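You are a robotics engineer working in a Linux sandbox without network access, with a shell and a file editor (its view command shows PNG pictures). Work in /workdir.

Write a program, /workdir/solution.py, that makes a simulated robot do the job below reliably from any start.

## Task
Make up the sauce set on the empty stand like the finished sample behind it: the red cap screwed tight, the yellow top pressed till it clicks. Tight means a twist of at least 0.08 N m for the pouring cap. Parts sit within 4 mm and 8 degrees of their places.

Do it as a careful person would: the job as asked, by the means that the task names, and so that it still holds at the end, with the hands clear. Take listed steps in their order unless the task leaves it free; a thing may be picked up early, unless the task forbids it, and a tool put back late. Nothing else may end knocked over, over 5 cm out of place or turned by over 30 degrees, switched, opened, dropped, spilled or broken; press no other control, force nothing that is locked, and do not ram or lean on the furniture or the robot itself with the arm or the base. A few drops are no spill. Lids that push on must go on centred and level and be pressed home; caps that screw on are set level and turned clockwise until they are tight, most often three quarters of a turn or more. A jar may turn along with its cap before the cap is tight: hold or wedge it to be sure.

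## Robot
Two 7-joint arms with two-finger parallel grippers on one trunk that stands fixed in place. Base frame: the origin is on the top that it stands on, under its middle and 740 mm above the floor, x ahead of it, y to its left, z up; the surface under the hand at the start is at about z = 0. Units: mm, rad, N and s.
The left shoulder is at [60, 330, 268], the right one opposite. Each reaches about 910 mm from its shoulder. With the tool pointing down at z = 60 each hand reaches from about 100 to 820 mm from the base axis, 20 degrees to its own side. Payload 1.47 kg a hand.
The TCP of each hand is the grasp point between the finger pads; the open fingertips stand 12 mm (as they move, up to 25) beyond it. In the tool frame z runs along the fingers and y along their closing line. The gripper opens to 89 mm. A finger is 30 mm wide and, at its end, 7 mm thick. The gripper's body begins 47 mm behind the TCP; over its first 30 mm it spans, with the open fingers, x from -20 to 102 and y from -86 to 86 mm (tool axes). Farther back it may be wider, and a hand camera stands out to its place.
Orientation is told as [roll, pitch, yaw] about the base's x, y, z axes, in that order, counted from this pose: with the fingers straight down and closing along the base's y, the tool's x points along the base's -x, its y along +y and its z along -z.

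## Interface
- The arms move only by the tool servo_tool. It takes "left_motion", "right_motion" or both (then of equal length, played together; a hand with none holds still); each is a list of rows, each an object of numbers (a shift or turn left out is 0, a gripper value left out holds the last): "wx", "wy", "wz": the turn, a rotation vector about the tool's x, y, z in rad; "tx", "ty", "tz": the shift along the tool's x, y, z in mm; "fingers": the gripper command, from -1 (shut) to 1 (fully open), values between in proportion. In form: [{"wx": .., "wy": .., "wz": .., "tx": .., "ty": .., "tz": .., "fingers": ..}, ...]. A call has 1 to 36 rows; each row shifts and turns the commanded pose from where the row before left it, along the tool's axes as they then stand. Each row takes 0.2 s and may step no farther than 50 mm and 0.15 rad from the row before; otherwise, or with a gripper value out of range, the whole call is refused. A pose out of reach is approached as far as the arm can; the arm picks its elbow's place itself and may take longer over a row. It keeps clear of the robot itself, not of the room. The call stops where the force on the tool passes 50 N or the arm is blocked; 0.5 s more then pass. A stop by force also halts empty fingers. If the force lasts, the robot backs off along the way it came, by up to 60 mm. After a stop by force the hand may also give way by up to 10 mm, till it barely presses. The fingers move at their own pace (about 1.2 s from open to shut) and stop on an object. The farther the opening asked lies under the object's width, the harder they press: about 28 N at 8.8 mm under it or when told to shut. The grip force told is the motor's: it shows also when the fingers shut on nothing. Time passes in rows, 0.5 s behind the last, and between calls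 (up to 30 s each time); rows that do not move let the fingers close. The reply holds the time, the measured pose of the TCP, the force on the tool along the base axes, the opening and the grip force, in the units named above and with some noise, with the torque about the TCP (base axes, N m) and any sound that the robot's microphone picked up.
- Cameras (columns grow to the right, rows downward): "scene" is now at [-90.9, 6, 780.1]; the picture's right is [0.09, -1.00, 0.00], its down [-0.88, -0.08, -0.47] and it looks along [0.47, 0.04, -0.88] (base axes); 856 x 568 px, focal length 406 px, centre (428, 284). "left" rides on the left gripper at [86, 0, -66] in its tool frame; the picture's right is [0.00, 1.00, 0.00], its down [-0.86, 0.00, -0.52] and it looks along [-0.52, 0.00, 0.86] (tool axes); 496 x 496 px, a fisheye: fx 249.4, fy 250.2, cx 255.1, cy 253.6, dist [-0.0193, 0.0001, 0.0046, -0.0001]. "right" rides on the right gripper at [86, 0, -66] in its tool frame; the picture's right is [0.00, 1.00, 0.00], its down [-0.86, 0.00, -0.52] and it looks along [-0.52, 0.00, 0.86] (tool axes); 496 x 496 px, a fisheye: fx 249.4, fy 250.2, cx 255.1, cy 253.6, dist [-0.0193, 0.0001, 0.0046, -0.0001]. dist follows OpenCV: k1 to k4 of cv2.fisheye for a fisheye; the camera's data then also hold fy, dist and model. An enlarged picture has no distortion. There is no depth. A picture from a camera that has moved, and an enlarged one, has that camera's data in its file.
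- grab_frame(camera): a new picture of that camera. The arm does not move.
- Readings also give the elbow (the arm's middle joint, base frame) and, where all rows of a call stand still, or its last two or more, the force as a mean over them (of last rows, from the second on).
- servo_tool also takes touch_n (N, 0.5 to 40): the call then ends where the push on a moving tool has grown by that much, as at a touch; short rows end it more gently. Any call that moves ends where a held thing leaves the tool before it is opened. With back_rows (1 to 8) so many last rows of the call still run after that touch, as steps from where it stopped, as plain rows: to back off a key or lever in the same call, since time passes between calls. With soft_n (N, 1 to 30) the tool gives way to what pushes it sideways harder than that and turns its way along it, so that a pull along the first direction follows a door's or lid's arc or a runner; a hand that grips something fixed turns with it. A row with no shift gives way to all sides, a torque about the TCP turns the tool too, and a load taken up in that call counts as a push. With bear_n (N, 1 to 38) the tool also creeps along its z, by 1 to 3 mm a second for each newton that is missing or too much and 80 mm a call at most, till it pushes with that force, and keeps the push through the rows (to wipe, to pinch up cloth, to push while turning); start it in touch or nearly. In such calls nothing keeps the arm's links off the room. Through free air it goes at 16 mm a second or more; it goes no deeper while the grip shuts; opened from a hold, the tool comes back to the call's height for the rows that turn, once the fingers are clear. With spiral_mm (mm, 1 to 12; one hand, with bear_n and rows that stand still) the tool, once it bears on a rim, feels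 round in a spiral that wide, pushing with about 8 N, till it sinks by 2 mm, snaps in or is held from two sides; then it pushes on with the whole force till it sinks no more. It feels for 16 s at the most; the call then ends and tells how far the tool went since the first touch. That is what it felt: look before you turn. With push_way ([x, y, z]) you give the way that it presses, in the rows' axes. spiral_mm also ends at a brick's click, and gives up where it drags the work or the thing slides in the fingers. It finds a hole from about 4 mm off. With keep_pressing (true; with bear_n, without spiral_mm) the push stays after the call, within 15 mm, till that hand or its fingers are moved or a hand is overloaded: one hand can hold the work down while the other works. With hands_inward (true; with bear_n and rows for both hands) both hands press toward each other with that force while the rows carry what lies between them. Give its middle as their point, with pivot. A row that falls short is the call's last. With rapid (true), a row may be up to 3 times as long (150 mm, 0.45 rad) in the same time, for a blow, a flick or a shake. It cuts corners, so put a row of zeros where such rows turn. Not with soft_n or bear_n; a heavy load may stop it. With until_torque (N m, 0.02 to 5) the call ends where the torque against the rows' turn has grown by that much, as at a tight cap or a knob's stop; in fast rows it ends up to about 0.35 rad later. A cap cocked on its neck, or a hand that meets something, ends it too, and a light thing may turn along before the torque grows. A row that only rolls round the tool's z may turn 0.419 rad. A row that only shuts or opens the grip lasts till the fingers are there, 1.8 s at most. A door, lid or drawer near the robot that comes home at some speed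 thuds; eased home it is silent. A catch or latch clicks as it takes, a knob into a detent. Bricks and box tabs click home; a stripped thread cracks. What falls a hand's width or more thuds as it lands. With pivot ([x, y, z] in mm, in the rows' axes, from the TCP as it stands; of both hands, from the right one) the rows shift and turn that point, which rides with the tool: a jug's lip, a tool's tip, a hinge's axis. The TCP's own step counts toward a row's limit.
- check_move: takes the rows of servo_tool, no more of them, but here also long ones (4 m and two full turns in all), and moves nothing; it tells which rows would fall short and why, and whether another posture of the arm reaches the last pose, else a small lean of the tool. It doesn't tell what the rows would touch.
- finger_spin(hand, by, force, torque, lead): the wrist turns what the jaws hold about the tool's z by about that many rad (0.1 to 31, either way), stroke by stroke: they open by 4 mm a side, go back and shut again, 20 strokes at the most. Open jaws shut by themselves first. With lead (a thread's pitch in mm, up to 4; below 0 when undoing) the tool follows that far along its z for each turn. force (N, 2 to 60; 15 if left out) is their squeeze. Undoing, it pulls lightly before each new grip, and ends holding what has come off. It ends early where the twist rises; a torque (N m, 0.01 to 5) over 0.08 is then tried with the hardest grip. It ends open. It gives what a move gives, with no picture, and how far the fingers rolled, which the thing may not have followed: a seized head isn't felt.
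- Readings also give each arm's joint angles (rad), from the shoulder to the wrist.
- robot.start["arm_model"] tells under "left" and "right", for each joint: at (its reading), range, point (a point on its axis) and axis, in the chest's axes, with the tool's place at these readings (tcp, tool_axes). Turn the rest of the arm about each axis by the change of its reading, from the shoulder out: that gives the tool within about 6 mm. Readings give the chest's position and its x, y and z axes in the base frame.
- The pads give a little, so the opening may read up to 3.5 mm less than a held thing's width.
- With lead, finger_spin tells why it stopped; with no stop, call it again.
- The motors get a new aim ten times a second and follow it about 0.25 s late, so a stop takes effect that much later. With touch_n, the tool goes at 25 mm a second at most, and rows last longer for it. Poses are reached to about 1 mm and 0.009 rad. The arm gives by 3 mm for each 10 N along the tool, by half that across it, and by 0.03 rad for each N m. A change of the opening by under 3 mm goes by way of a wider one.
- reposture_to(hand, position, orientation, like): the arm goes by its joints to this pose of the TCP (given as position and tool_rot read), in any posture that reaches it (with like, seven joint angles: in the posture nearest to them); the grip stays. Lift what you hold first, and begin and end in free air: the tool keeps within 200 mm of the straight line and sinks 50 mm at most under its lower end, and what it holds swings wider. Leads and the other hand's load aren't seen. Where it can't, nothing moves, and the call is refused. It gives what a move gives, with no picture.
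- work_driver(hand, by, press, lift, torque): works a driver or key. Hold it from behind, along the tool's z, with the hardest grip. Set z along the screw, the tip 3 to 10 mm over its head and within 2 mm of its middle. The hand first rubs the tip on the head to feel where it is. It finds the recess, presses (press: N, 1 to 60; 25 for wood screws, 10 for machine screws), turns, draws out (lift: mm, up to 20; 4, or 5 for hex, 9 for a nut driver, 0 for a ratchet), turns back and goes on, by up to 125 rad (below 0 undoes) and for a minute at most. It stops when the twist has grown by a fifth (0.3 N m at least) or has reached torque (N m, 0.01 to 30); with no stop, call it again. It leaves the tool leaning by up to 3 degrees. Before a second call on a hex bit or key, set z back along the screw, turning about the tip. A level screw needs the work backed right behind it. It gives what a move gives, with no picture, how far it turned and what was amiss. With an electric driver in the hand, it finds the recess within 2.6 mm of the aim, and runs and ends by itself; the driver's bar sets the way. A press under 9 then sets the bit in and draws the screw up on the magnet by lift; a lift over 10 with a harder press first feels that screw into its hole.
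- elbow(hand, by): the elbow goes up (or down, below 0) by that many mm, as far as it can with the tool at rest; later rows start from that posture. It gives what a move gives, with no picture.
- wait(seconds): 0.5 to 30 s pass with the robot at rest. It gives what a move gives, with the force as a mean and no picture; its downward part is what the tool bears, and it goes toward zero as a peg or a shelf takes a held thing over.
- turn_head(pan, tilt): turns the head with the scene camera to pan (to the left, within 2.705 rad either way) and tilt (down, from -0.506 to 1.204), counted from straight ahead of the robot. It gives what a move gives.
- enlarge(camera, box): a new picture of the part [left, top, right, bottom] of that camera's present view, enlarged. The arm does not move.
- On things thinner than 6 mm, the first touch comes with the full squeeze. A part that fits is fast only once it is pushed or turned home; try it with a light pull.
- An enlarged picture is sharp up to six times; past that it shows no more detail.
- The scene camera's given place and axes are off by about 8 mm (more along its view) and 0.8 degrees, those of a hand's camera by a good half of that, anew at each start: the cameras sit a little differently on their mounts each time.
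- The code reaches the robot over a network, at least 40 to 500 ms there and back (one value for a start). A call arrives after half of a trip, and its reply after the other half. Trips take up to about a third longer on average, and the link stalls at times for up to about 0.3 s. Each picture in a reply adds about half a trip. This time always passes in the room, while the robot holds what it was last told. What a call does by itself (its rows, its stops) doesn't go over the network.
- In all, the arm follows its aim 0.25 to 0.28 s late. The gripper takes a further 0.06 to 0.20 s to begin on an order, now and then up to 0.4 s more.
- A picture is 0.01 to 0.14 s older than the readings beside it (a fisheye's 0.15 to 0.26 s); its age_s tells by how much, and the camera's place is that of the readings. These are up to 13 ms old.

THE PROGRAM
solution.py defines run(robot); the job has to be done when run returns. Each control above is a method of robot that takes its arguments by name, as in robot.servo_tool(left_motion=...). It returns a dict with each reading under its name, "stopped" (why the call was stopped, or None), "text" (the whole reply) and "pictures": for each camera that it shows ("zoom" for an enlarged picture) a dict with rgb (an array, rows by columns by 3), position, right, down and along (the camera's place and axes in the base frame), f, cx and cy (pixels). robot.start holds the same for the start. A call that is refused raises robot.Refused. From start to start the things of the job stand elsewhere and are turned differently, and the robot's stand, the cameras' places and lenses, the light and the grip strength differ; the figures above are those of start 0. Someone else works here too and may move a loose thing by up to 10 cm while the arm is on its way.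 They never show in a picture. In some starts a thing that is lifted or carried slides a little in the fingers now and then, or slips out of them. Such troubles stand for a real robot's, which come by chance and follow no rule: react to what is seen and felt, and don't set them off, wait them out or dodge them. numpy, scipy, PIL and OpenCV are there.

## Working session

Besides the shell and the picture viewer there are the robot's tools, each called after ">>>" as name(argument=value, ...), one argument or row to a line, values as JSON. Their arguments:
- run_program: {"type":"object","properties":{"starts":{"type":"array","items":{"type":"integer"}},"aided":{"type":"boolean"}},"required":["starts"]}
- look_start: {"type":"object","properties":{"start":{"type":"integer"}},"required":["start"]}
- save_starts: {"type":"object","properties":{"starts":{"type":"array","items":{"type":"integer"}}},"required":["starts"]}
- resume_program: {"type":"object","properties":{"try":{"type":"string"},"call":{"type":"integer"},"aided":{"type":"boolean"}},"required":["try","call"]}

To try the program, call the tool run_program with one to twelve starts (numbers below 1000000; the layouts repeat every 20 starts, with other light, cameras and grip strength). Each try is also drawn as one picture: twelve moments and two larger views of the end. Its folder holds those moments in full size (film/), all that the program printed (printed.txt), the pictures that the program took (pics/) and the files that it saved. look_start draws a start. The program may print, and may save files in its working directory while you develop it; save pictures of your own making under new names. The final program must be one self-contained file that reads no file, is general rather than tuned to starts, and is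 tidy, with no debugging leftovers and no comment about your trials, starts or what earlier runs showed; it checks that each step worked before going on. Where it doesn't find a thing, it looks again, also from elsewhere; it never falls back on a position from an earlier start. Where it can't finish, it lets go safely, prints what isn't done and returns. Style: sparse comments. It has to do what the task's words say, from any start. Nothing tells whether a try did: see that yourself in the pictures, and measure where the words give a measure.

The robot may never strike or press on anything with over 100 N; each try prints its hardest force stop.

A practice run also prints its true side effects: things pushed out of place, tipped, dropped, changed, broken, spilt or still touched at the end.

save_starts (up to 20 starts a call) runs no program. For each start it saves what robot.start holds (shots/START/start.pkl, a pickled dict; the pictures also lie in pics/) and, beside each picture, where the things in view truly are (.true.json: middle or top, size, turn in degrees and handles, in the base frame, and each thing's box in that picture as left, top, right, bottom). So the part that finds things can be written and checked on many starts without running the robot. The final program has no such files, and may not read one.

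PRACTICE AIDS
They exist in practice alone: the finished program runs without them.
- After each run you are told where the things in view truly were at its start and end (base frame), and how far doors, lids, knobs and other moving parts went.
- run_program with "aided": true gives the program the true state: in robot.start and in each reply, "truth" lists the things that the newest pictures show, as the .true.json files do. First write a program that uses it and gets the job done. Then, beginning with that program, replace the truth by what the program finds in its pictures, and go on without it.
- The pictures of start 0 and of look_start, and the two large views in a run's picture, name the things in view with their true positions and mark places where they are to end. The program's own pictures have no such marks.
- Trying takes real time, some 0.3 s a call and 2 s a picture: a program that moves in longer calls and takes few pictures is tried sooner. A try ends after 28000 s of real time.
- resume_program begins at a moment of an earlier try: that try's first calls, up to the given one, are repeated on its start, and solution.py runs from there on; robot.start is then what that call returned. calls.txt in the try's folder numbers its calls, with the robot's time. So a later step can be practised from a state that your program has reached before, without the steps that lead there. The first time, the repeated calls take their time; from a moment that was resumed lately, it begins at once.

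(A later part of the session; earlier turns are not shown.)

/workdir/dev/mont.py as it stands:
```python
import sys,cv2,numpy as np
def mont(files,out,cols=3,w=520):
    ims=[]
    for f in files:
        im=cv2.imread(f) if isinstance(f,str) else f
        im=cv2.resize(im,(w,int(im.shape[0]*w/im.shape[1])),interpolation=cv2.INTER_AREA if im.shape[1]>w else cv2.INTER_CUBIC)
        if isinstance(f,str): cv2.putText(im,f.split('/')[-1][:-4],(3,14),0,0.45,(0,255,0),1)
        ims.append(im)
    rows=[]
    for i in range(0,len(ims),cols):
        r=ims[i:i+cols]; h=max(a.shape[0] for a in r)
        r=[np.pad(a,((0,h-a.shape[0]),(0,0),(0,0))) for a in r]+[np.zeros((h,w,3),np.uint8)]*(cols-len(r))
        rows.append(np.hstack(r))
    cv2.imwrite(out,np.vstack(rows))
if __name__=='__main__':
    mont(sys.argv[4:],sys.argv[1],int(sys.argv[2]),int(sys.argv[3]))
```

```bash
cd /workdir && cat dev/e3lib.py && cat dev/fit0.py && cat dev/c3.py && cat layouts.txt | head -150
```

```text
D=np.radians
SX=np.array([340.25,87.19]); SY=D(-83.72)
def loc(u,v): return SX+u*np.array([np.cos(SY),np.sin(SY)])+v*np.array([-np.sin(SY),np.cos(SY)])
def settle(b,h,p,az):
    b.move(h,p,az)
    for i in range(4):
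        if np.linalg.norm((b.p(h)-p)[:2])<0.45: break
        b.move(h,p,az)
    print('settled',i,b.p(h)-p)
def pick(b,h,n,az,tz,w):
    c=np.array(b.T[n]['centre'][:2]); z=tz+tip(w)
    b.move(h,[*b.p(h)[:2],220],b.az(h,b.p(h),b.R(h))); b.move(h,[*c,220],az); b.grip(h,min(89,w+22)); b.move(h,[*c,z+60],az); b.zoom(h,b.T[n]['centre'],45,'hover '+n)
    settle(b,h,[*c,z],az); b.grip(h,max(0,w-12)); b.show(h,'grip '+n); b.move(h,[*c,z+40],az); b.show(h,'lifted'); b.zoom(h,b.p(h)+[0,0,-25],45,'held '+n); b.move(h,[*c,220],az); return z
def put(b,h,n,c,az,z,drop,w,rel=True):
    b.move(h,[*c,220],az); settle(b,h,[*c,z+drop+3],az); b.zoom(h,b.p(h)+[0,0,-30],55,'over '+n); b.full(h,'over '+n)
    b.move(h,[*c,z-3],az,step=4,touch_n=4); b.show(h,'down %s to %.1f'%(n,z))
    if rel: b.grip(h,w+12); b.move(h,[*c,z+70],az); b.zoom(h,[*c,z-25],45,'placed '+n); print(b.T[n])
import numpy as np, cv2, pickle
from scipy.spatial.transform import Rotation as Ro
from scipy.optimize import least_squares
np.set_printoptions(precision=2,suppress=True,linewidth=200)
def rv(w): return Ro.from_rotvec(w).as_matrix()
class View:
    def __init__(s,pic,fix=np.zeros(6)):
        s.pic=pic; s.p0=np.array(pic['position'],float); A=np.stack([pic['right'],pic['down'],pic['along']],1); u,_,vt=np.linalg.svd(A); s.A0=u@vt
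        s.f,s.c=pic['f'],np.array([pic['cx'],pic['cy']]); s.rgb=pic['rgb']; s.set(fix)
        lab=cv2.cvtColor(s.rgb.astype(np.float32)/255,cv2.COLOR_RGB2Lab); s.lab=cv2.GaussianBlur(lab,(0,0),0.8)
    def set(s,fix): s.p=s.p0+s.A0@fix[:3]; s.A=s.A0@rv(fix[3:6]); s.k=1+(fix[6] if len(fix)>6 else 0)
    def uv(s,P):
        X=(P-s.p)@s.A; return s.c+s.k*s.f*X[...,:2]/X[...,2:]
    def ray(s,uv):
        uv=np.array(uv,float); d=np.concatenate([(uv-s.c)/s.f/s.k,np.ones(uv.shape[:-1]+(1,))],-1)@s.A.T; return d/np.linalg.norm(d,axis=-1,keepdims=True)
    def hit(s,uv,z):
        d=s.ray(uv); return s.p+d*((z-s.p[2])/d[...,2:])
    def normals(s,P,T):
        a=s.uv(P); t=s.uv(P+0.1*T)-a; t/=np.linalg.norm(t,axis=1,keepdims=True); return a,np.stack([-t[:,1],t[:,0]],1)
    def edges(s,P,T,reach):
        a,n=s.normals(P,T); k=np.arange(-int(reach)-2,int(reach)+3); t=np.stack([n[:,1],-n[:,0]],1); pr=0
        for o in (-1.5,0,1.5):
            q=(a[:,None]+k[None,:,None]*n[:,None]+o*t[:,None]).astype(np.float32); pr=pr+cv2.remap(s.lab,q[...,0],q[...,1],cv2.INTER_LINEAR,borderMode=cv2.BORDER_REPLICATE)/3
        g=np.linalg.norm(pr[:,2:]-pr[:,:-2],axis=2)/2; k=k[1:-1]
        pk=(g[:,1:-1]>=g[:,:-2])&(g[:,1:-1]>g[:,2:]); sc=np.sqrt(g[:,1:-1])*pk*np.exp(-0.5*(k[1:-1]/reach*1.3)**2)
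        j=sc.argmax(1)+1; i=np.arange(len(j)); g0,g1,g2=g[i,j-1],g[i,j],g[i,j+1]
        off=k[j]+0.5*(g0-g2)/np.minimum(g0-2*g1+g2,-1e-6); h,w=s.rgb.shape[:2]
        ok=(sc.max(1)>0)&(a[:,0]>4)&(a[:,0]<w-5)&(a[:,1]>4)&(a[:,1]<h-5)
        return a+np.clip(off,-reach-1,reach+1)[:,None]*n,n,ok*np.clip((g1-0.4)/1.5,0,1)
def line(a,b,step=4):
    a,b=np.array(a,float),np.array(b,float); L=np.linalg.norm(b-a); n=max(int(L/step),1); t=(np.arange(n)+.5)/n
    return a+t[:,None]*(b-a),np.tile((b-a)/L,(n,1))
def ring(c,r,n=40):
    a=np.arange(n)*2*np.pi/n; return np.array(c)+r*np.stack([np.cos(a),np.sin(a),0*a],1),np.stack([-np.sin(a),np.cos(a),0*a],1)
def cat(L): return np.vstack([a for a,b in L]),np.vstack([b for a,b in L])
def stand(g):
    X,Y,H=g[0]/2,g[1]/2,30; c=[(-X,-Y),(X,-Y),(X,Y),(-X,Y)]
    L=[line((*c[i],H),(*c[(i+1)%4],H),6) if 0 else (np.linspace((*c[i],H),(*c[(i+1)%4],H),(42,18)[i%2])[1:-1],np.tile(np.sign(np.array((*c[(i+1)%4],0))-np.array((*c[i],0))),((40,16)[i%2],1))) for i in range(4)]
    for i in range(4): L.append(ring((g[2+i],g[6],H),g[7+i]))
    c=[(g[11]-g[13],g[12]-g[14]),(g[11]+g[13],g[12]-g[14]),(g[11]+g[13],g[12]+g[14]),(g[11]-g[13],g[12]+g[14])]
    L+=[(np.linspace((*c[i],H),(*c[(i+1)%4],H),(16,5)[i%2])[1:-1],np.tile(np.sign(np.array((*c[(i+1)%4],0))-np.array((*c[i],0))),((14,3)[i%2],1))) for i in range(4)]
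    return cat(L)
def place(P,T,x):
    R=rv([0,0,x[2]]); return P@R.T+[x[0],x[1],0],T@R.T
def draw(v,P,k=2,col=(0,255,0)):
    im=cv2.resize(v.rgb[:,:,::-1],None,fx=k,fy=k,interpolation=cv2.INTER_CUBIC)
    for q in (v.uv(P)+.5)*k-.5: cv2.circle(im,(int(q[0]*16),int(q[1]*16)),16,col,-1,cv2.LINE_AA,4)
    return im
import sys; sys.path.insert(0,'dev')
from fit0 import *
from mont import mont
S=pickle.load(open('runs/005_start0/e2.pkl','rb')); Z=[s for s in S if s['box'] and s['tag']=='stand']
V=[View(s) for s in Z]; g=np.array([256,100,-92,-24,40,100,-16,25,19,21,15,0,34,24,4.]); x=np.array([340,87,np.radians(-84)])
def solve(obs,fun,x0):
    def res(x): return np.concatenate([w*((v.uv(P)-q)*n).sum(1) for (v,P),(q,n,w) in zip(fun(x),obs)])
    r=least_squares(res,x0,loss='cauchy',f_scale=0.5,x_scale='jac'); return r.x,res(r.x),np.sqrt(np.diag(np.linalg.inv(r.jac.T@r.jac)))
for nf,ex in ((6,0),(7,0),(7,3),(9,3)):
  y=np.r_[x,np.zeros(nf+ex)]
  def model(y):
    P,T=place(*stand(g),y[:3])
    if ex: P=P+np.outer(y[-3]+(P[:,0]-340)*y[-2]+(P[:,1]-87)*y[-1],[0,0,1])
    return P,T
  def fun(y):
    P,T=model(y)
    for v in V:
        v.set(y[3:3+nf]); v.c=np.array([v.pic['cx'],v.pic['cy']])+(y[10:12] if nf>7 else 0)
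    return [(v,P) for v in V]
  for reach in (8,5,3,2,2):
    fun(y); P,T=model(y); obs=[v.edges(P,T,reach) for v in V]
    y,r,sd=solve(obs,fun,y)
  fun(y)
  print(y[:2],np.degrees(y[2]),y[3:6],np.degrees(y[6:9]),np.round(y[9:],4).tolist(),np.array([np.median(abs(a[o[2]>0])) for a,o in zip(r.reshape(len(V),-1),obs)]))
  print('sd',sd[:2],np.degrees(sd[2]),sd[3:6],np.degrees(sd[6:9]),np.round(sd[9:],4).tolist())
  if nf==6:
   for v,o in zip(V,obs):
    x2,r2,_=solve([o],lambda x:[(v,place(*stand(g),x[:3])[0]+[0,0,x[3]])],np.r_[y[:3],0]); print('  ',x2[:2]-y[:2],np.degrees(x2[2]-y[2]).round(2),x2[3].round(2),np.median(abs(r2[o[2]>0])).round(2),v.f)
mont([s['rgb'][:,:,::-1] for s in S if s['tag']=='fingers'],'dev/m.png',3,496)
--- 0 [372.6, 274.7, 353.2] [383.3, -79.6, 320.4] [0.087, 1.08] [-90.9   6.  780.1] 405.7 [0.1, -0.0, 267.9]
    mustard pot [434.0, -171.0, 23.0] [40.0, 40.0, 46.0] -32.0 0 [0.0, 46.0] {}
    mustard pot lid [476.0, 98.0, 14.0] [41.0, 41.0, 27.0] -76.0 0 [0.0, 27.0] {}
    pouring cap [213.0, 164.0, 17.0] [34.0, 34.0, 34.0] -40.0 0 [0.0, 34.0] {}
    sample card [580.0, -180.0, 35.0] [160.0, 50.0, 70.0] -90.0 0 [0.0, 70.0] {}
    sample mustard pot [564.0, 30.0, 33.0] [40.0, 40.0, 46.0] -90.0 0 [10.0, 56.0] {}
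    sample mustard pot lid [564.0, 30.0, 63.0] [41.0, 41.0, 27.0] -90.0 0 [49.0, 76.0] {}
    sample pouring cap [564.0, 162.0, 101.0] [34.0, 34.0, 34.0] -90.0 0 [84.0, 118.0] {}
    sample shaker top [564.0, 94.0, 69.0] [37.0, 37.0, 14.0] 0.0 0 [62.0, 76.0] {}
    sample toothpick pot [564.0, -30.0, 43.0] [28.0, 28.0, 65.0] -90.0 0 [10.0, 75.0] {}
    sauce bottle [260.0, -216.0, 44.0] [48.0, 48.0, 87.0] 34.0 0 [0.0, 87.0] {}
    sauce stand [340.0, 87.0, 15.0] [256.0, 100.0, 30.0] -84.0 0 [0.0, 30.0] {}
    shaker top [178.0, -215.0, 7.0] [37.0, 37.0, 14.0] 169.0 0 [0.0, 14.0] {}
    sign holder [261.0, 344.0, 12.0] [70.0, 60.0, 24.0] -68.0 0 [0.0, 24.0] {}
    spice tin [353.0, 323.0, 31.0] [36.0, 36.0, 61.0] 80.0 0 [0.0, 61.0] {}
    table number sign [261.0, 344.0, 66.0] [46.0, 6.0, 116.0] -68.0 0 [8.0, 124.0] {}
    toothpick pot [469.0, 266.0, 33.0] [28.0, 28.0, 65.0] -18.0 0 [0.0, 65.0] {}
--- 1 [376.1, 269.6, 296.2] [450.9, -103.9, 266.5] [0.017, 1.072] [-90.    1.2 780.8] 333.5 [0.0, 0.1, 268.1]
    mustard pot [196.0, -164.0, 23.0] [40.0, 40.0, 46.0] 95.0 0 [0.0, 46.0] {}
    mustard pot lid [430.0, 27.0, 14.0] [41.0, 41.0, 27.0] -66.0 0 [0.0, 27.0] {}
    pouring cap [279.0, 250.0, 17.0] [34.0, 34.0, 34.0] -61.0 0 [0.0, 34.0] {}
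    sample mustard pot [564.0, -20.0, 33.0] [40.0, 40.0, 46.0] -90.0 0 [10.0, 56.0] {}
    sample mustard pot lid [564.0, -20.0, 63.0] [41.0, 41.0, 27.0] -90.0 0 [49.0, 76.0] {}
    sample pouring cap [564.0, 112.0, 101.0] [34.0, 34.0, 34.0] -90.0 0 [84.0, 118.0] {}
    sample shaker top [564.0, 44.0, 69.0] [37.0, 37.0, 14.0] 0.0 0 [62.0, 76.0] {}
    sample spice tin [564.0, 44.0, 41.0] [36.0, 36.0, 61.0] 0.0 0 [10.0, 71.0] {}
    sample table number sign [614.0, 20.0, 68.0] [46.0, 6.0, 116.0] -90.0 0 [10.0, 126.0] {}
    sample toothpick pot [564.0, -80.0, 43.0] [28.0, 28.0, 65.0] -90.0 0 [10.0, 75.0] {}
    sauce bottle [408.0, -193.0, 44.0] [48.0, 48.0, 87.0] -84.0 0 [0.0, 87.0] {}
    sauce stand [289.0, 34.0, 15.0] [256.0, 100.0, 30.0] -104.0 0 [0.0, 30.0] {}
    shaker top [292.0, -254.0, 7.0] [37.0, 37.0, 14.0] 59.0 0 [0.0, 14.0] {}
    spice tin [430.0, 351.0, 31.0] [36.0, 36.0, 61.0] 158.0 0 [0.0, 61.0] {}
    table number sign [271.0, 356.0, 66.0] [46.0, 6.0, 116.0] -87.0 0 [8.0, 124.0] {}
    toothpick pot [457.0, 149.0, 33.0] [28.0, 28.0, 65.0] -32.0 0 [0.0, 65.0] {}
--- 2 [460.1, 50.7, 246.3] [354.5, -297.6, 330.0] [-0.143, 1.107] [-93.4  -9.6 778.3] 341.7 [0.0, 0.0, 268.0]
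    mustard pot [151.0, -128.0, 23.0] [40.0, 40.0, 46.0] 119.0 0 [0.0, 46.0] {}
    mustard pot lid [329.0, -247.0, 14.0] [41.0, 41.0, 27.0] -160.0 0 [0.0, 27.0] {}
    pouring cap [192.0, 195.0, 17.0] [34.0, 34.0, 34.0] -161.0 0 [0.0, 34.0] {}
    sample mustard pot [564.0, -70.0, 33.0] [40.0, 40.0, 46.0] -90.0 0 [10.0, 56.0] {}
    sample mustard pot lid [564.0, -70.0, 63.0] [41.0, 41.0, 27.0] -90.0 0 [49.0, 76.0] {}
    sample pouring cap [564.0, 62.0, 101.0] [34.0, 34.0, 34.0] -90.0 0 [84.0, 118.0] {}
    sample sauce bottle [564.0, 62.0, 54.0] [48.0, 48.0, 87.0] -90.0 0 [10.0, 97.0] {}
    sample shaker top [564.0, -6.0, 69.0] [37.0, 37.0, 14.0] 0.0 0 [62.0, 76.0] {}
    sample spice tin [564.0, -6.0, 41.0] [36.0, 36.0, 61.0] 0.0 0 [10.0, 71.0] {}
    sample table number sign [614.0, -30.0, 68.0] [46.0, 6.0, 116.0] -90.0 0 [10.0, 126.0] {}
    sauce bottle [202.0, -413.0, 44.0] [48.0, 48.0, 87.0] 149.0 0 [0.0, 87.0] {}
    sauce stand [295.0, -21.0, 15.0] [256.0, 100.0, 30.0] -93.0 0 [0.0, 30.0] {}
    shaker top [201.0, -257.0, 7.0] [37.0, 37.0, 14.0] -92.0 0 [0.0, 14.0] {}
    spice tin [422.0, 93.0, 31.0] [36.0, 36.0, 61.0] -5.0 0 [0.0, 61.0] {}
    table number sign [293.0, 282.0, 66.0] [46.0, 6.0, 116.0] -93.0 0 [8.0, 124.0] {}
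    toothpick pot [400.0, 14.0, 33.0] [28.0, 28.0, 65.0] -11.0 0 [0.0, 65.0] {}
--- 3 [442.0, 137.3, 289.5] [429.7, -172.2, 284.0] [-0.161, 1.122] [-94.8 -10.6 777.2] 332.4 [0.1, -0.1, 268.1]
    mustard pot [456.0, -111.0, 23.0] [40.0, 40.0, 46.0] -95.0 0 [0.0, 46.0] {}
    mustard pot lid [441.0, 189.0, 14.0] [41.0, 41.0, 27.0] -161.0 0 [0.0, 27.0] {}
    pouring cap [312.0, 127.0, 17.0] [34.0, 34.0, 34.0] -136.0 0 [0.0, 34.0] {}
    sample pouring cap [564.0, 62.0, 101.0] [34.0, 34.0, 34.0] -90.0 0 [84.0, 118.0] {}
    sauce bottle [168.0, -244.0, 44.0] [48.0, 48.0, 87.0] 84.0 0 [0.0, 87.0] {}
    sauce stand [301.0, -46.0, 15.0] [256.0, 100.0, 30.0] -90.0 0 [0.0, 30.0] {}
    shaker top [420.0, -229.0, 7.0] [37.0, 37.0, 14.0] -53.0 0 [0.0, 14.0] {}
    spice tin [132.0, 66.0, 31.0] [36.0, 36.0, 61.0] 23.0 0 [0.0, 61.0] {}
    table number sign [271.0, 279.0, 66.0] [46.0, 6.0, 116.0] -93.0 0 [8.0, 124.0] {}
    toothpick pot [385.0, 19.0, 33.0] [28.0, 28.0, 65.0] -168.0 0 [0.0, 65.0] {}
--- 4 [437.3, 151.4, 269.8] [375.8, -269.1, 334.7] [0.106, 1.122] [-94.3   7.  777.3] 372.7 [-0.0, 0.1, 268.1]
    mustard pot [217.0, -257.0, 23.0] [40.0, 40.0, 46.0] 91.0 0 [0.0, 46.0] {}
    mustard pot lid [132.0, 30.0, 14.0] [41.0, 41.0, 27.0] 101.0 0 [0.0, 27.0] {}
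    pouring cap [376.0, 74.0, 17.0] [34.0, 34.0, 34.0] -84.0 0 [0.0, 34.0] {}
    sample pouring cap [564.0, 62.0, 101.0] [34.0, 34.0, 34.0] -90.0 0 [84.0, 118.0] {}
    sample table number sign [614.0, -30.0, 68.0] [46.0, 6.0, 116.0] -90.0 0 [10.0, 126.0] {}
    sauce bottle [399.0, -140.0, 44.0] [48.0, 48.0, 87.0] -52.0 0 [0.0, 87.0] {}
    sauce stand [279.0, -58.0, 15.0] [256.0, 100.0, 30.0] -87.0 0 [0.0, 30.0] {}
    shaker top [311.0, -311.0, 7.0] [37.0, 37.0, 14.0] 68.0 0 [0.0, 14.0] {}
    spice tin [396.0, -20.0, 31.0] [36.0, 36.0, 61.0] 126.0 0 [0.0, 61.0] {}
    table number sign [228.0, 290.0, 66.0] [46.0, 6.0, 116.0] -118.0 0 [8.0, 124.0] {}
    toothpick pot [396.0, 130.0, 33.0] [28.0, 28.0, 65.0] 129.0 0 [0.0, 65.0] {}
--- 5 [427.1, 178.7, 306.6] [377.9, -102.6, 344.3] [-0.059, 1.157] [-96.8  -3.8 775.1] 412.9 [0.0, -0.1, 267.8]
    mustard pot [343.0, -283.0, 23.0] [40.0, 40.0, 46.0] 106.0 0 [0.0, 46.0] {}
    mustard pot lid [296.0, 86.0, 14.0] [41.0, 41.0, 27.0] 59.0 0 [0.0, 27.0] {}
    pouring cap [90.0, 25.0, 17.0] [34.0, 34.0, 34.0] -52.0 0 [0.0, 34.0] {}
    sample pouring cap [514.0, 62.0, 101.0] [34.0, 34.0, 34.0] -90.0 0 [84.0, 118.0] {}
    sauce bottle [72.0, -208.0, 44.0] [48.0, 48.0, 87.0] 79.0 0 [0.0, 87.0] {}
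    sauce stand [300.0, -70.0, 15.0] [256.0, 100.0, 30.0] 171.0 0 [0.0, 30.0] {}
    shaker top [321.0, -202.0, 7.0] [37.0, 37.0, 14.0] -157.0 0 [0.0, 14.0] {}
    sign holder [290.0, 209.0, 12.0] [70.0, 60.0, 24.0] -77.0 0 [0.0, 24.0] {}
    spice tin [206.0, 297.0, 31.0] [36.0, 36.0, 61.0] -126.0 0 [0.0, 61.0] {}
    table number sign [290.0, 209.0, 66.0] [46.0, 6.0, 116.0] -77.0 0 [8.0, 124.0] {}
    toothpick pot [394.0, 61.0, 33.0] [28.0, 28.0, 65.0] -68.0 0 [0.0, 65.0] {}
--- 6 [365.3, 141.6, 321.2] [412.9, -209.2, 260.2] [0.063, 1.126] [-94.4   4.2 777. ] 410.3 [-0.1, 0.0, 267.7]
    mustard pot [113.0, -212.0, 23.0] [40.0, 40.0, 46.0] 65.0 0 [0.0, 46.0] {}
    mustard pot lid [136.0, -131.0, 14.0] [41.0, 41.0, 27.0] 98.0 0 [0.0, 27.0] {}
    pouring cap [307.0, 209.0, 17.0] [34.0, 34.0, 34.0] -84.0 0 [0.0, 34.0] {}
    sample card [580.0, -280.0, 35.0] [160.0, 50.0, 70.0] -90.0 0 [0.0, 70.0] {}
    sample pouring cap [564.0, 62.0, 101.0] [34.0, 34.0, 34.0] -90.0 0 [84.0, 118.0] {}
    sauce bottle [442.0, -112.0, 44.0] [48.0, 48.0, 87.0] 137.0 0 [0.0, 87.0] {}
    sauce stand [283.0, -21.0, 15.0] [256.0, 100.0, 30.0] -93.0 0 [0.0, 30.0] {}
    shaker top [399.0, -404.0, 7.0] [37.0, 37.0, 14.0] -158.0 0 [0.0, 14.0] {}
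    sign holder [394.0, 194.0, 12.0] [70.0, 60.0, 24.0] -114.0 0 [0.0, 24.0] {}
    spice tin [187.0, 342.0, 31.0] [36.0, 36.0, 61.0] -136.0 0 [0.0, 61.0] {}
    table number sign [394.0, 194.0, 66.0] [46.0, 6.0, 116.0] -114.0 0 [8.0, 124.0] {}
    toothpick pot [434.0, 27.0, 33.0] [28.0, 28.0, 65.0] 49.0 0 [0.0, 65.0] {}
--- 7 [381.8, 261.7, 305.3] [442.0, -137.1, 270.0] [-0.11, 1.145] [-96.2  -7.  775.8] 381.8 [-0.1, -0.1, 268.0]
    mustard pot [420.0, -73.0, 23.0] [40.0, 40.0, 46.0] 55.0 0 [0.0, 46.0] {}
    mustard pot lid [366.0, 184.0, 14.0] [41.0, 41.0, 27.0] 26.0 0 [0.0, 27.0] {}
    pouring cap [203.0, 107.0, 17.0] [34.0, 34.0, 34.0] -71.0 0 [0.0, 34.0] {}
    sample pouring cap [564.0, 62.0, 101.0] [34.0, 34.0, 34.0] -90.0 0 [84.0, 118.0] {}
    sample table number sign [614.0, -30.0, 68.0] [46.0, 6.0, 116.0] -90.0 0 [10.0, 126.0] {}
    sauce bottle [74.0, -111.0, 44.0] [48.0, 48.0, 87.0] 108.0 0 [0.0, 87.0] {}
    sauce stand [311.0, -2.0, 15.0] [256.0, 100.0, 30.0] -90.0 0 [0.0, 30.0] {}
    shaker top [274.0, -271.0, 7.0] [37.0, 37.0, 14.0] 80.0 0 [0.0, 14.0] {}
    spice tin [344.0, 287.0, 31.0] [36.0, 36.0, 61.0] 108.0 0 [0.0, 61.0] {}
    table number sign [247.0, 233.0, 66.0] [46.0, 6.0, 116.0] -86.0 0 [8.0, 124.0] {}
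    toothpick pot [473.0, 187.0, 33.0] [28.0, 28.0, 65.0] -64.0 0 [0.0, 65.0] {}
--- 8 [420.6, 357.3, 290.2] [455.0, -84.3, 268.0] [0.3, 1.073] [-93.2  20.6 780.6] 366.6 [0.1, -0.0, 268.1]
    mustard pot [153.0, 146.0, 23.0] [40.0, 40.0, 46.0] -97.0 0 [0.0, 46.0] {}
    mustard pot lid [287.0, 304.0, 14.0] [41.0, 41.0, 27.0] 101.0 0 [0.0, 27.0] {}
    pouring cap [205.0, 233.0, 17.0] [34.0, 34.0, 34.0] 142.0 0 [0.0, 34.0] {}
    sample card [530.0, -180.0, 35.0] [160.0, 50.0, 70.0] -90.0 0 [0.0, 70.0] {}
    sample pouring cap [514.0, 162.0, 101.0] [34.0, 34.0, 34.0] -90.0 0 [84.0, 118.0] {}
    sample table number sign [564.0, 70.0, 68.0] [46.0, 6.0, 116.0] -90.0 0 [10.0, 126.0] {}
    sauce bottle [366.0, -95.0, 44.0] [48.0, 48.0, 87.0] -98.0 0 [0.0, 87.0] {}
    sauce stand [262.0, 43.0, 15.0] [256.0, 100.0, 30.0] -86.0 0 [0.0, 30.0] {}
    shaker top [191.0, -143.0, 7.0] [37.0, 37.0, 14.0] -121.0 0 [0.0, 14.0] {}
    spice tin [467.0, 249.0, 31.0] [36.0, 36.0, 61.0] 18.0 0 [0.0, 61.0] {}
    table number sign [157.0, 405.0, 66.0] [46.0, 6.0, 116.0] -53.0 0 [8.0, 124.0] {}
    toothpick pot [409.0, 28.0, 33.0] [28.0, 28.0, 65.0] 176.0 0 [0.0, 65.0] {}
--- 9 [426.0, 180.6, 262.5] [466.6, -174.4, 268.4] [-0.113, 1.051] [-88.7  -8.  782.3] 379.0 [-0.0, 0.1, 268.0]
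    mustard pot [432.0, 59.0, 23.0] [40.0, 40.0, 46.0] -8.0 0 [0.0, 46.0] {}
    mustard pot lid [430.0, 168.0, 14.0] [41.0, 41.0, 27.0] 71.0 0 [0.0, 27.0] {}
    pouring cap [232.0, 168.0, 17.0] [34.0, 34.0, 34.0] -118.0 0 [0.0, 34.0] {}
    sample pouring cap [564.0, 62.0, 101.0] [34.0, 34.0, 34.0] -90.0 0 [84.0, 118.0] {}
    sauce bottle [472.0, -46.0, 44.0] [48.0, 48.0, 87.0] 2.0 0 [0.0, 87.0] {}
    sauce stand [298.0, -18.0, 15.0] [256.0, 100.0, 30.0] -85.0 0 [0.0, 30.0] {}
    shaker top [424.0, -137.0, 7.0] [37.0, 37.0, 14.0] -157.0 0 [0.0, 14.0] {}
    sign holder [384.0, 262.0, 12.0] [70.0, 60.0, 24.0] -92.0 0 [0.0, 24.0] {}
    spice tin [263.0, 338.0, 31.0] [36.0, 36.0, 61.0] -165.0 0 [0.0, 61.0] {}
    table number sign [384.0, 262.0, 66.0] [46.0, 6.0, 116.0] -92.0 0 [8.0, 124.0] {}
    toothpick pot [185.0, -400.0, 33.0] [28.0, 28.0, 65.0] -111.0 0 [0.0, 65.0] {}
--- 10 [348.3, 178.9, 345.6] [425.0, -183.4, 294.3] [0.099, 1.073] [-90.4   6.9 780.7] 359.2 [0.0, 0.1, 267.9]
    mustard pot [107.0, -211.0, 23.0] [40.0, 40.0, 46.0] 79.0 0 [0.0, 46.0] {}
    mustard pot lid [175.0, 140.0, 14.0] [41.0, 41.0, 27.0] 143.0 0 [0.0, 27.0] {}
    pouring cap [204.0, 209.0, 17.0] [34.0, 34.0, 34.0] -71.0 0 [0.0, 34.0] {}
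    sample card [580.0, -230.0, 35.0] [160.0, 50.0, 70.0] -90.0 0 [0.0, 70.0] {}
    sample pouring cap [564.0, 112.0, 101.0] [34.0, 34.0, 34.0] -90.0 0 [84.0, 118.0] {}
    sample table number sign [614.0, 20.0, 68.0] [46.0, 6.0, 116.0] -90.0 0 [10.0, 126.0] {}
    sauce bottle [168.0, 56.0, 44.0] [48.0, 48.0, 87.0] 162.0 0 [0.0, 87.0] {}
    sauce stand [318.0, 39.0, 15.0] [256.0, 100.0, 30.0] -101.0 0 [0.0, 30.0] {}
    shaker top [382.0, -272.0, 7.0] [37.0, 37.0, 14.0] -11.0 0 [0.0, 14.0] {}
    spice tin [407.0, 222.0, 31.0] [36.0, 36.0, 61.0] 74.0 0 [0.0, 61.0] {}
    table number sign [317.0, 308.0, 66.0] [46.0, 6.0, 116.0] -124.0 0 [8.0, 124.0] {}
    toothpick pot [379.0, -210.0, 33.0] [28.0, 28.0, 65.0] -79.0 0 [0.0, 65.0] {}
--- 11 [441.0, 140.6, 257.9] [432.9, -163.8, 246.3] [0.094, 1.134] [-95.2   6.2 776.6] 416.4 [0.1, 0.1, 268.1]
```

```bash
cd /workdir && tail -n +150 layouts.txt; cat dev/e5.py dev/e6.py; cat dev/mont.py
```

```text
--- 11 [441.0, 140.6, 257.9] [432.9, -163.8, 246.3] [0.094, 1.134] [-95.2   6.2 776.6] 416.4 [0.1, 0.1, 268.1]
    mustard pot [112.0, -160.0, 23.0] [40.0, 40.0, 46.0] -102.0 0 [0.0, 46.0] {}
    mustard pot lid [415.0, 86.0, 14.0] [41.0, 41.0, 27.0] -32.0 0 [0.0, 27.0] {}
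    pouring cap [169.0, 71.0, 17.0] [34.0, 34.0, 34.0] 20.0 0 [0.0, 34.0] {}
    sample pouring cap [564.0, 62.0, 101.0] [34.0, 34.0, 34.0] -90.0 0 [84.0, 118.0] {}
    sauce bottle [106.0, -75.0, 44.0] [48.0, 48.0, 87.0] -164.0 0 [0.0, 87.0] {}
    sauce stand [302.0, -30.0, 15.0] [256.0, 100.0, 30.0] -91.0 0 [0.0, 30.0] {}
    shaker top [208.0, -123.0, 7.0] [37.0, 37.0, 14.0] -3.0 0 [0.0, 14.0] {}
    sign holder [388.0, 232.0, 12.0] [70.0, 60.0, 24.0] -71.0 0 [0.0, 24.0] {}
    spice tin [269.0, 216.0, 31.0] [36.0, 36.0, 61.0] 174.0 0 [0.0, 61.0] {}
    table number sign [388.0, 232.0, 66.0] [46.0, 6.0, 116.0] -71.0 0 [8.0, 124.0] {}
    toothpick pot [387.0, -152.0, 33.0] [28.0, 28.0, 65.0] 103.0 0 [0.0, 65.0] {}
--- 12 [419.1, 196.3, 287.1] [366.8, -137.0, 330.8] [-0.173, 1.138] [-96.2 -11.1 776.3] 354.5 [0.1, -0.1, 268.2]
    mustard pot [361.0, -234.0, 23.0] [40.0, 40.0, 46.0] 129.0 0 [0.0, 46.0] {}
    mustard pot lid [176.0, 248.0, 14.0] [41.0, 41.0, 27.0] -175.0 0 [0.0, 27.0] {}
    pouring cap [186.0, 111.0, 17.0] [34.0, 34.0, 34.0] -92.0 0 [0.0, 34.0] {}
    sample pouring cap [564.0, 62.0, 101.0] [34.0, 34.0, 34.0] -90.0 0 [84.0, 118.0] {}
    sauce bottle [175.0, -237.0, 44.0] [48.0, 48.0, 87.0] -13.0 0 [0.0, 87.0] {}
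    sauce stand [354.0, -31.0, 15.0] [256.0, 100.0, 30.0] -83.0 0 [0.0, 30.0] {}
    shaker top [248.0, -323.0, 7.0] [37.0, 37.0, 14.0] -138.0 0 [0.0, 14.0] {}
    sign holder [300.0, 280.0, 12.0] [70.0, 60.0, 24.0] -121.0 0 [0.0, 24.0] {}
    spice tin [129.0, -20.0, 31.0] [36.0, 36.0, 61.0] -102.0 0 [0.0, 61.0] {}
    table number sign [300.0, 280.0, 66.0] [46.0, 6.0, 116.0] -121.0 0 [8.0, 124.0] {}
    toothpick pot [430.0, 170.0, 33.0] [28.0, 28.0, 65.0] 63.0 0 [0.0, 65.0] {}
--- 13 [459.8, 51.8, 224.4] [464.7, -427.8, 253.2] [-0.168, 1.094] [-87.8 -12.3 769.6] 351.7 [0.1, -0.1, 268.1]
    mustard pot [285.0, -216.0, 23.0] [40.0, 40.0, 46.0] 40.0 0 [0.0, 46.0] {}
    mustard pot lid [517.0, 180.0, 14.0] [41.0, 41.0, 27.0] 55.0 0 [0.0, 27.0] {}
    pouring cap [145.0, 101.0, 17.0] [34.0, 34.0, 34.0] 85.0 0 [0.0, 34.0] {}
    sample pouring cap [564.0, 62.0, 101.0] [34.0, 34.0, 34.0] -90.0 0 [84.0, 118.0] {}
    sample table number sign [614.0, -30.0, 68.0] [46.0, 6.0, 116.0] -90.0 0 [10.0, 126.0] {}
    sauce bottle [428.0, -308.0, 44.0] [48.0, 48.0, 87.0] 40.0 0 [0.0, 87.0] {}
    sauce stand [300.0, -30.0, 15.0] [256.0, 100.0, 30.0] -90.0 0 [0.0, 30.0] {}
    shaker top [238.0, -384.0, 7.0] [37.0, 37.0, 14.0] 175.0 0 [0.0, 14.0] {}
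    spice tin [170.0, -93.0, 31.0] [36.0, 36.0, 61.0] -55.0 0 [0.0, 61.0] {}
    table number sign [290.0, 272.0, 66.0] [46.0, 6.0, 116.0] -89.0 0 [8.0, 124.0] {}
    toothpick pot [348.0, -254.0, 33.0] [28.0, 28.0, 65.0] -13.0 0 [0.0, 65.0] {}
--- 14 [402.4, 229.1, 276.8] [370.7, -126.1, 318.0] [0.003, 1.094] [-9.170e+01  3.000e-01  7.792e+02] 358.3 [-0.2, -0.1, 268.1]
    mustard pot [412.0, 3.0, 23.0] [40.0, 40.0, 46.0] -170.0 0 [0.0, 46.0] {}
    mustard pot lid [161.0, 68.0, 14.0] [41.0, 41.0, 27.0] 148.0 0 [0.0, 27.0] {}
    pouring cap [356.0, 249.0, 17.0] [34.0, 34.0, 34.0] 52.0 0 [0.0, 34.0] {}
    sample pouring cap [564.0, 162.0, 101.0] [34.0, 34.0, 34.0] -90.0 0 [84.0, 118.0] {}
    sample table number sign [614.0, 70.0, 68.0] [46.0, 6.0, 116.0] -90.0 0 [10.0, 126.0] {}
    sauce bottle [265.0, -176.0, 44.0] [48.0, 48.0, 87.0] -22.0 0 [0.0, 87.0] {}
    sauce stand [289.0, 65.0, 15.0] [256.0, 100.0, 30.0] -91.0 0 [0.0, 30.0] {}
    shaker top [251.0, -269.0, 7.0] [37.0, 37.0, 14.0] 4.0 0 [0.0, 14.0] {}
    sign holder [351.0, 367.0, 12.0] [70.0, 60.0, 24.0] -127.0 0 [0.0, 24.0] {}
    spice tin [137.0, 204.0, 31.0] [36.0, 36.0, 61.0] -148.0 0 [0.0, 61.0] {}
    table number sign [351.0, 367.0, 66.0] [46.0, 6.0, 116.0] -127.0 0 [8.0, 124.0] {}
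    toothpick pot [477.0, -85.0, 33.0] [28.0, 28.0, 65.0] -161.0 0 [0.0, 65.0] {}
--- 15 [436.0, 155.2, 262.7] [423.1, -187.3, 278.2] [-0.15, 1.075] [-91.  -10.5 780.5] 340.0 [-0.0, -0.0, 268.0]
    mustard pot [482.0, -223.0, 23.0] [40.0, 40.0, 46.0] -166.0 0 [0.0, 46.0] {}
    mustard pot lid [405.0, -86.0, 14.0] [41.0, 41.0, 27.0] -3.0 0 [0.0, 27.0] {}
    pouring cap [180.0, 55.0, 17.0] [34.0, 34.0, 34.0] 13.0 0 [0.0, 34.0] {}
    sample pouring cap [564.0, 12.0, 101.0] [34.0, 34.0, 34.0] -90.0 0 [84.0, 118.0] {}
    sauce bottle [200.0, -24.0, 44.0] [48.0, 48.0, 87.0] 158.0 0 [0.0, 87.0] {}
    sauce stand [308.0, -91.0, 15.0] [256.0, 100.0, 30.0] -91.0 0 [0.0, 30.0] {}
    shaker top [216.0, -201.0, 7.0] [37.0, 37.0, 14.0] 94.0 0 [0.0, 14.0] {}
    sign holder [400.0, 117.0, 12.0] [70.0, 60.0, 24.0] -65.0 0 [0.0, 24.0] {}
    spice tin [293.0, 200.0, 31.0] [36.0, 36.0, 61.0] 145.0 0 [0.0, 61.0] {}
    table number sign [400.0, 117.0, 66.0] [46.0, 6.0, 116.0] -65.0 0 [8.0, 124.0] {}
    toothpick pot [475.0, 47.0, 33.0] [28.0, 28.0, 65.0] 82.0 0 [0.0, 65.0] {}
--- 16 [421.6, 324.9, 296.7] [388.2, -52.3, 281.7] [0.339, 1.115] [-97.1  22.2 777.8] 427.6 [-0.0, -0.1, 268.1]
    mustard pot [400.0, 29.0, 23.0] [40.0, 40.0, 46.0] -8.0 0 [0.0, 46.0] {}
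    mustard pot lid [424.0, 425.0, 14.0] [41.0, 41.0, 27.0] -14.0 0 [0.0, 27.0] {}
    pouring cap [288.0, 269.0, 17.0] [34.0, 34.0, 34.0] 98.0 0 [0.0, 34.0] {}
    sample pouring cap [564.0, 162.0, 101.0] [34.0, 34.0, 34.0] -90.0 0 [84.0, 118.0] {}
    sauce bottle [482.0, -89.0, 44.0] [48.0, 48.0, 87.0] 11.0 0 [0.0, 87.0] {}
    sauce stand [286.0, 48.0, 15.0] [256.0, 100.0, 30.0] -100.0 0 [0.0, 30.0] {}
    shaker top [317.0, -143.0, 7.0] [37.0, 37.0, 14.0] -128.0 0 [0.0, 14.0] {}
    sign holder [299.0, 383.0, 12.0] [70.0, 60.0, 24.0] -92.0 0 [0.0, 24.0] {}
    spice tin [424.0, 108.0, 31.0] [36.0, 36.0, 61.0] 154.0 0 [0.0, 61.0] {}
    table number sign [299.0, 383.0, 66.0] [46.0, 6.0, 116.0] -92.0 0 [8.0, 124.0] {}
    toothpick pot [91.0, -14.0, 33.0] [28.0, 28.0, 65.0] -32.0 0 [0.0, 65.0] {}
--- 17 [360.8, 152.2, 322.1] [381.7, -87.6, 349.2] [0.414, 1.1] [-97.8  27.3 778.8] 328.6 [0.0, 0.0, 267.8]
    mustard pot [483.0, 43.0, 23.0] [40.0, 40.0, 46.0] -77.0 0 [0.0, 46.0] {}
    mustard pot lid [421.0, 137.0, 14.0] [41.0, 41.0, 27.0] -61.0 0 [0.0, 27.0] {}
    pouring cap [269.0, 287.0, 17.0] [34.0, 34.0, 34.0] 11.0 0 [0.0, 34.0] {}
    sample pouring cap [564.0, 162.0, 101.0] [34.0, 34.0, 34.0] -90.0 0 [84.0, 118.0] {}
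    sample table number sign [614.0, 70.0, 68.0] [46.0, 6.0, 116.0] -90.0 0 [10.0, 126.0] {}
    sauce bottle [133.0, -128.0, 44.0] [48.0, 48.0, 87.0] -73.0 0 [0.0, 87.0] {}
    sauce stand [292.0, 40.0, 15.0] [256.0, 100.0, 30.0] -87.0 0 [0.0, 30.0] {}
    shaker top [207.0, -178.0, 7.0] [37.0, 37.0, 14.0] 169.0 0 [0.0, 14.0] {}
    spice tin [148.0, 214.0, 31.0] [36.0, 36.0, 61.0] -176.0 0 [0.0, 61.0] {}
    table number sign [334.0, 415.0, 66.0] [46.0, 6.0, 116.0] -79.0 0 [8.0, 124.0] {}
    toothpick pot [402.0, -93.0, 33.0] [28.0, 28.0, 65.0] -92.0 0 [0.0, 65.0] {}
--- 18 [435.7, 156.1, 273.6] [427.8, -176.7, 250.6] [0.166, 1.173] [-98.9  10.2 774. ] 324.8 [-0.1, -0.1, 268.2]
    mustard pot [300.0, -198.0, 23.0] [40.0, 40.0, 46.0] 54.0 0 [0.0, 46.0] {}
    mustard pot lid [324.0, 184.0, 14.0] [41.0, 41.0, 27.0] -161.0 0 [0.0, 27.0] {}
    pouring cap [130.0, 173.0, 17.0] [34.0, 34.0, 34.0] -63.0 0 [0.0, 34.0] {}
    sample card [530.0, -230.0, 35.0] [160.0, 50.0, 70.0] -90.0 0 [0.0, 70.0] {}
    sample pouring cap [514.0, 112.0, 101.0] [34.0, 34.0, 34.0] -90.0 0 [84.0, 118.0] {}
    sauce bottle [125.0, -157.0, 44.0] [48.0, 48.0, 87.0] -87.0 0 [0.0, 87.0] {}
    sauce stand [267.0, -12.0, 15.0] [256.0, 100.0, 30.0] -91.0 0 [0.0, 30.0] {}
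    shaker top [406.0, -199.0, 7.0] [37.0, 37.0, 14.0] -102.0 0 [0.0, 14.0] {}
    spice tin [105.0, 80.0, 31.0] [36.0, 36.0, 61.0] 50.0 0 [0.0, 61.0] {}
    table number sign [287.0, 346.0, 66.0] [46.0, 6.0, 116.0] -76.0 0 [8.0, 124.0] {}
    toothpick pot [88.0, -39.0, 33.0] [28.0, 28.0, 65.0] 23.0 0 [0.0, 65.0] {}
--- 19 [371.9, 122.5, 346.0] [353.3, -169.0, 323.8] [-0.099, 1.079] [-90.7  -6.9 780.1] 429.4 [-0.1, 0.0, 268.1]
    mustard pot [323.0, -265.0, 23.0] [40.0, 40.0, 46.0] 165.0 0 [0.0, 46.0] {}
    mustard pot lid [197.0, 163.0, 14.0] [41.0, 41.0, 27.0] -17.0 0 [0.0, 27.0] {}
    pouring cap [265.0, 170.0, 17.0] [34.0, 34.0, 34.0] 119.0 0 [0.0, 34.0] {}
    sample pouring cap [564.0, 62.0, 101.0] [34.0, 34.0, 34.0] -90.0 0 [84.0, 118.0] {}
    sauce bottle [430.0, -154.0, 44.0] [48.0, 48.0, 87.0] 149.0 0 [0.0, 87.0] {}
    sauce stand [279.0, -71.0, 15.0] [256.0, 100.0, 30.0] -89.0 0 [0.0, 30.0] {}
    shaker top [186.0, -224.0, 7.0] [37.0, 37.0, 14.0] -108.0 0 [0.0, 14.0] {}
    sign holder [307.0, 257.0, 12.0] [70.0, 60.0, 24.0] -93.0 0 [0.0, 24.0] {}
    spice tin [174.0, -42.0, 31.0] [36.0, 36.0, 61.0] -160.0 0 [0.0, 61.0] {}
    table number sign [307.0, 257.0, 66.0] [46.0, 6.0, 116.0] -93.0 0 [8.0, 124.0] {}
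    toothpick pot [421.0, 56.0, 33.0] [28.0, 28.0, 65.0] 47.0 0 [0.0, 65.0] {}
D=np.radians
def run(robot):
    b=B(robot); h='left'
    def tr(): print('   ',[(b.T[n]['centre'],b.T[n]['yaw'],b.T[n]['tilt']) for n in ('pouring cap','sauce bottle','sauce stand') if n in b.T])
    def cur(h): return b.az(h,b.p(h),b.R(h))
    p=b.p(h)+[0,0,3]; az=D(110); b.move(h,p,az); p=p+[0,2.2,0]; b.move(h,p,az)
    b.move(h,p-[0,0,22],az,step=3,touch_n=4)
    for k in range(2):
        b.servo(h,[dict(wz=0.25,tz=0.12)]*20,bear_n=4); p=b.p(h); b.servo(h,[dict(tz=-1.2)]); b.grip(h,46)
        if k==0: b.servo(h,[dict(wz=-0.4)]*12+[dict(wz=-0.2)]); b.move(h,p,cur(h)); b.grip(h,22)
    b.move(h,p+[0,0,120],cur(h)); b.zoom(h,[315,178,90],45); tr()
    c=np.array(b.T['sauce bottle']['centre'][:2]+[58.]); az=D(-125); d=np.array([np.cos(az),np.sin(az),0]); t=D(88)
    b.grip(h,70)
    b.move(h,c-80*d+[0,0,200],az); b.move(h,c-80*d+[0,0,170],az,t); b.show(h,'pitched'); print(b.r['left_joint angles'],b.r['left_elbow'])
    b.move(h,c-80*d,az,t,step=20,touch_n=8); b.show(h,'low'); print(b.r['left_joint angles'],b.r['left_elbow'])
    b.zoom(h,c+[0,0,20],50,'side'); b.move(h,c-10*d,az,t,step=10,touch_n=8); b.move(h,c-10*d,az,t); b.show(h,'in'); b.grip(h,36); b.show(h,'held'); b.full(h,'holder'); tr()
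    g='right'; b.grip(g,46); top=np.array([*c[:2],112.])
    b.move(g,[330,0,260],az); b.move(g,top+[0,0,130],az); b.show(g,'above'); b.full(g,'above'); b.full(h,'holder')
    for da in (0,-30,-45,-60,-90,30,45,60,90,180):
        rows=b.rows(g,b.p(g),az+D(da),step=1000,turn=1)+[dict(tz=130)]; r=robot.check_move(right_motion=rows); print(da,r['text'][:250])
    b.keep('scene',robot.enlarge(camera='scene',box=[230,120,480,330])['pictures']['zoom'],'s',None)
    b.move(g,top,az,step=10,touch_n=8); b.show(g,'on cap'); b.full(h,'holder')
    b.keep('scene',robot.enlarge(camera='scene',box=[230,120,480,330])['pictures']['zoom'],'s',None)
    b.save('e5.pkl')
def run(robot):
    b=B(robot); h='left'; g='right'
    def tr(): return [(b.T[n]['centre'][2],b.T[n]['yaw']) for n in ('pouring cap','sauce bottle') if n in b.T]
    def cur(h): return b.az(h,b.p(h),b.R(h))
    def st(tag): r=b.r; print(tag,round(np.degrees(cur(g)),1),'Tz',r['right_torque'][2],r['left_torque'][2],'F',r['right_contact_force'],r['left_contact_force'],tr(),(r['stopped'] or '')[:60],{k:v for k,v in r.items() if 'sound' in k or 'hear' in k})
    top=b.p(g); az=D(-125)
    for k in range(4):
        b.move(g,top,az+0.6); b.grip(g,22); b.servo(g,[{}]*5); st('shut')
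        b.servo(g,[dict(wz=0.06,tz=0.03)]*20,until_torque=0.14); st('turn')
        if b.r['stopped']: break
        b.grip(g,46)
    b.servo(g,[{}]*5); st('still'); b.servo(g,[{}]*5); st('still'); b.zoom(h,[316,178,90],40,'tight')
    for i in range(12):
        b.servo(g,[dict(wz=0.04)]); st('step'); b.servo(g,[{}]*4); st('   still')
        if b.r['right_torque'][2]>0.5: break
    print(b.r['text'][-200:])
    b.zoom(h,[316,178,90],40,'tight'); b.grip(g,46); b.move(g,top+[0,0,140],cur(g)); st('free'); b.move(g,[330,-250,260],D(0))
    d=np.array([np.cos(az),np.sin(az),0]); b.grip(h,70); b.move(h,b.p(h)-50*d+[0,0,10],az,D(88)); b.move(h,b.p(h)+[0,0,170],az,D(88)); b.move(h,b.p(h),az)
    b.T['spice tin']=dict(centre=[334,389,31])
    z=pick(b,h,'spice tin',D(30),28,36); put(b,h,'spice tin',loc(-24,-16)+[0,.5],D(-83.7),z+10,20,36)
    b.move(h,[330,400,260],D(0)); h='right'
    b.T['shaker top']=dict(centre=[178,-215,7])
    z=pick(b,h,'shaker top',D(30),2,37); put(b,h,'shaker top',np.array(b.T['spice tin']['centre'][:2]),D(-83.7),z+62,10,37,False)
    b.save('e6.pkl')
    for F in (5,10,15,20,25,30,35):
        b.servo(h,[{}]*6,bear_n=F,keep_pressing=True); b.show(h,'press %d'%F); print(b.T['shaker top']['foot_top_z'])
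    b.grip(h,50); b.move(h,b.p(h)+[0,0,60],cur(h)); b.zoom(h,b.T['shaker top']['centre'],45,'pressed'); print(b.T['shaker top'])
    b.move(h,b.p(h)+[0,0,80],cur(h)); b.move(h,[330,-350,260],D(0)); h='left'
    b.T['table number sign']=dict(centre=[261,344,66])
    z=pick(b,h,'table number sign',D(-68),90,6); put(b,h,'table number sign',loc(0,34)+[0,.5],D(-83.7),z+2,20,6)
    b.save('e6.pkl')
import sys,cv2,numpy as np
def mont(files,out,cols=3,w=520):
    ims=[]
    for f in files:
        im=cv2.imread(f) if isinstance(f,str) else f
        im=cv2.resize(im,(w,int(im.shape[0]*w/im.shape[1])),interpolation=cv2.INTER_AREA if im.shape[1]>w else cv2.INTER_CUBIC)
        if isinstance(f,str): cv2.putText(im,f.split('/')[-1][:-4],(3,14),0,0.45,(0,255,0),1)
        ims.append(im)
    rows=[]
    for i in range(0,len(ims),cols):
        r=ims[i:i+cols]; h=max(a.shape[0] for a in r)
        r=[np.pad(a,((0,h-a.shape[0]),(0,0),(0,0))) for a in r]+[np.zeros((h,w,3),np.uint8)]*(cols-len(r))
        rows.append(np.hstack(r))
    cv2.imwrite(out,np.vstack(rows))
if __name__=='__main__':
    mont(sys.argv[4:],sys.argv[1],int(sys.argv[2]),int(sys.argv[3]))
```

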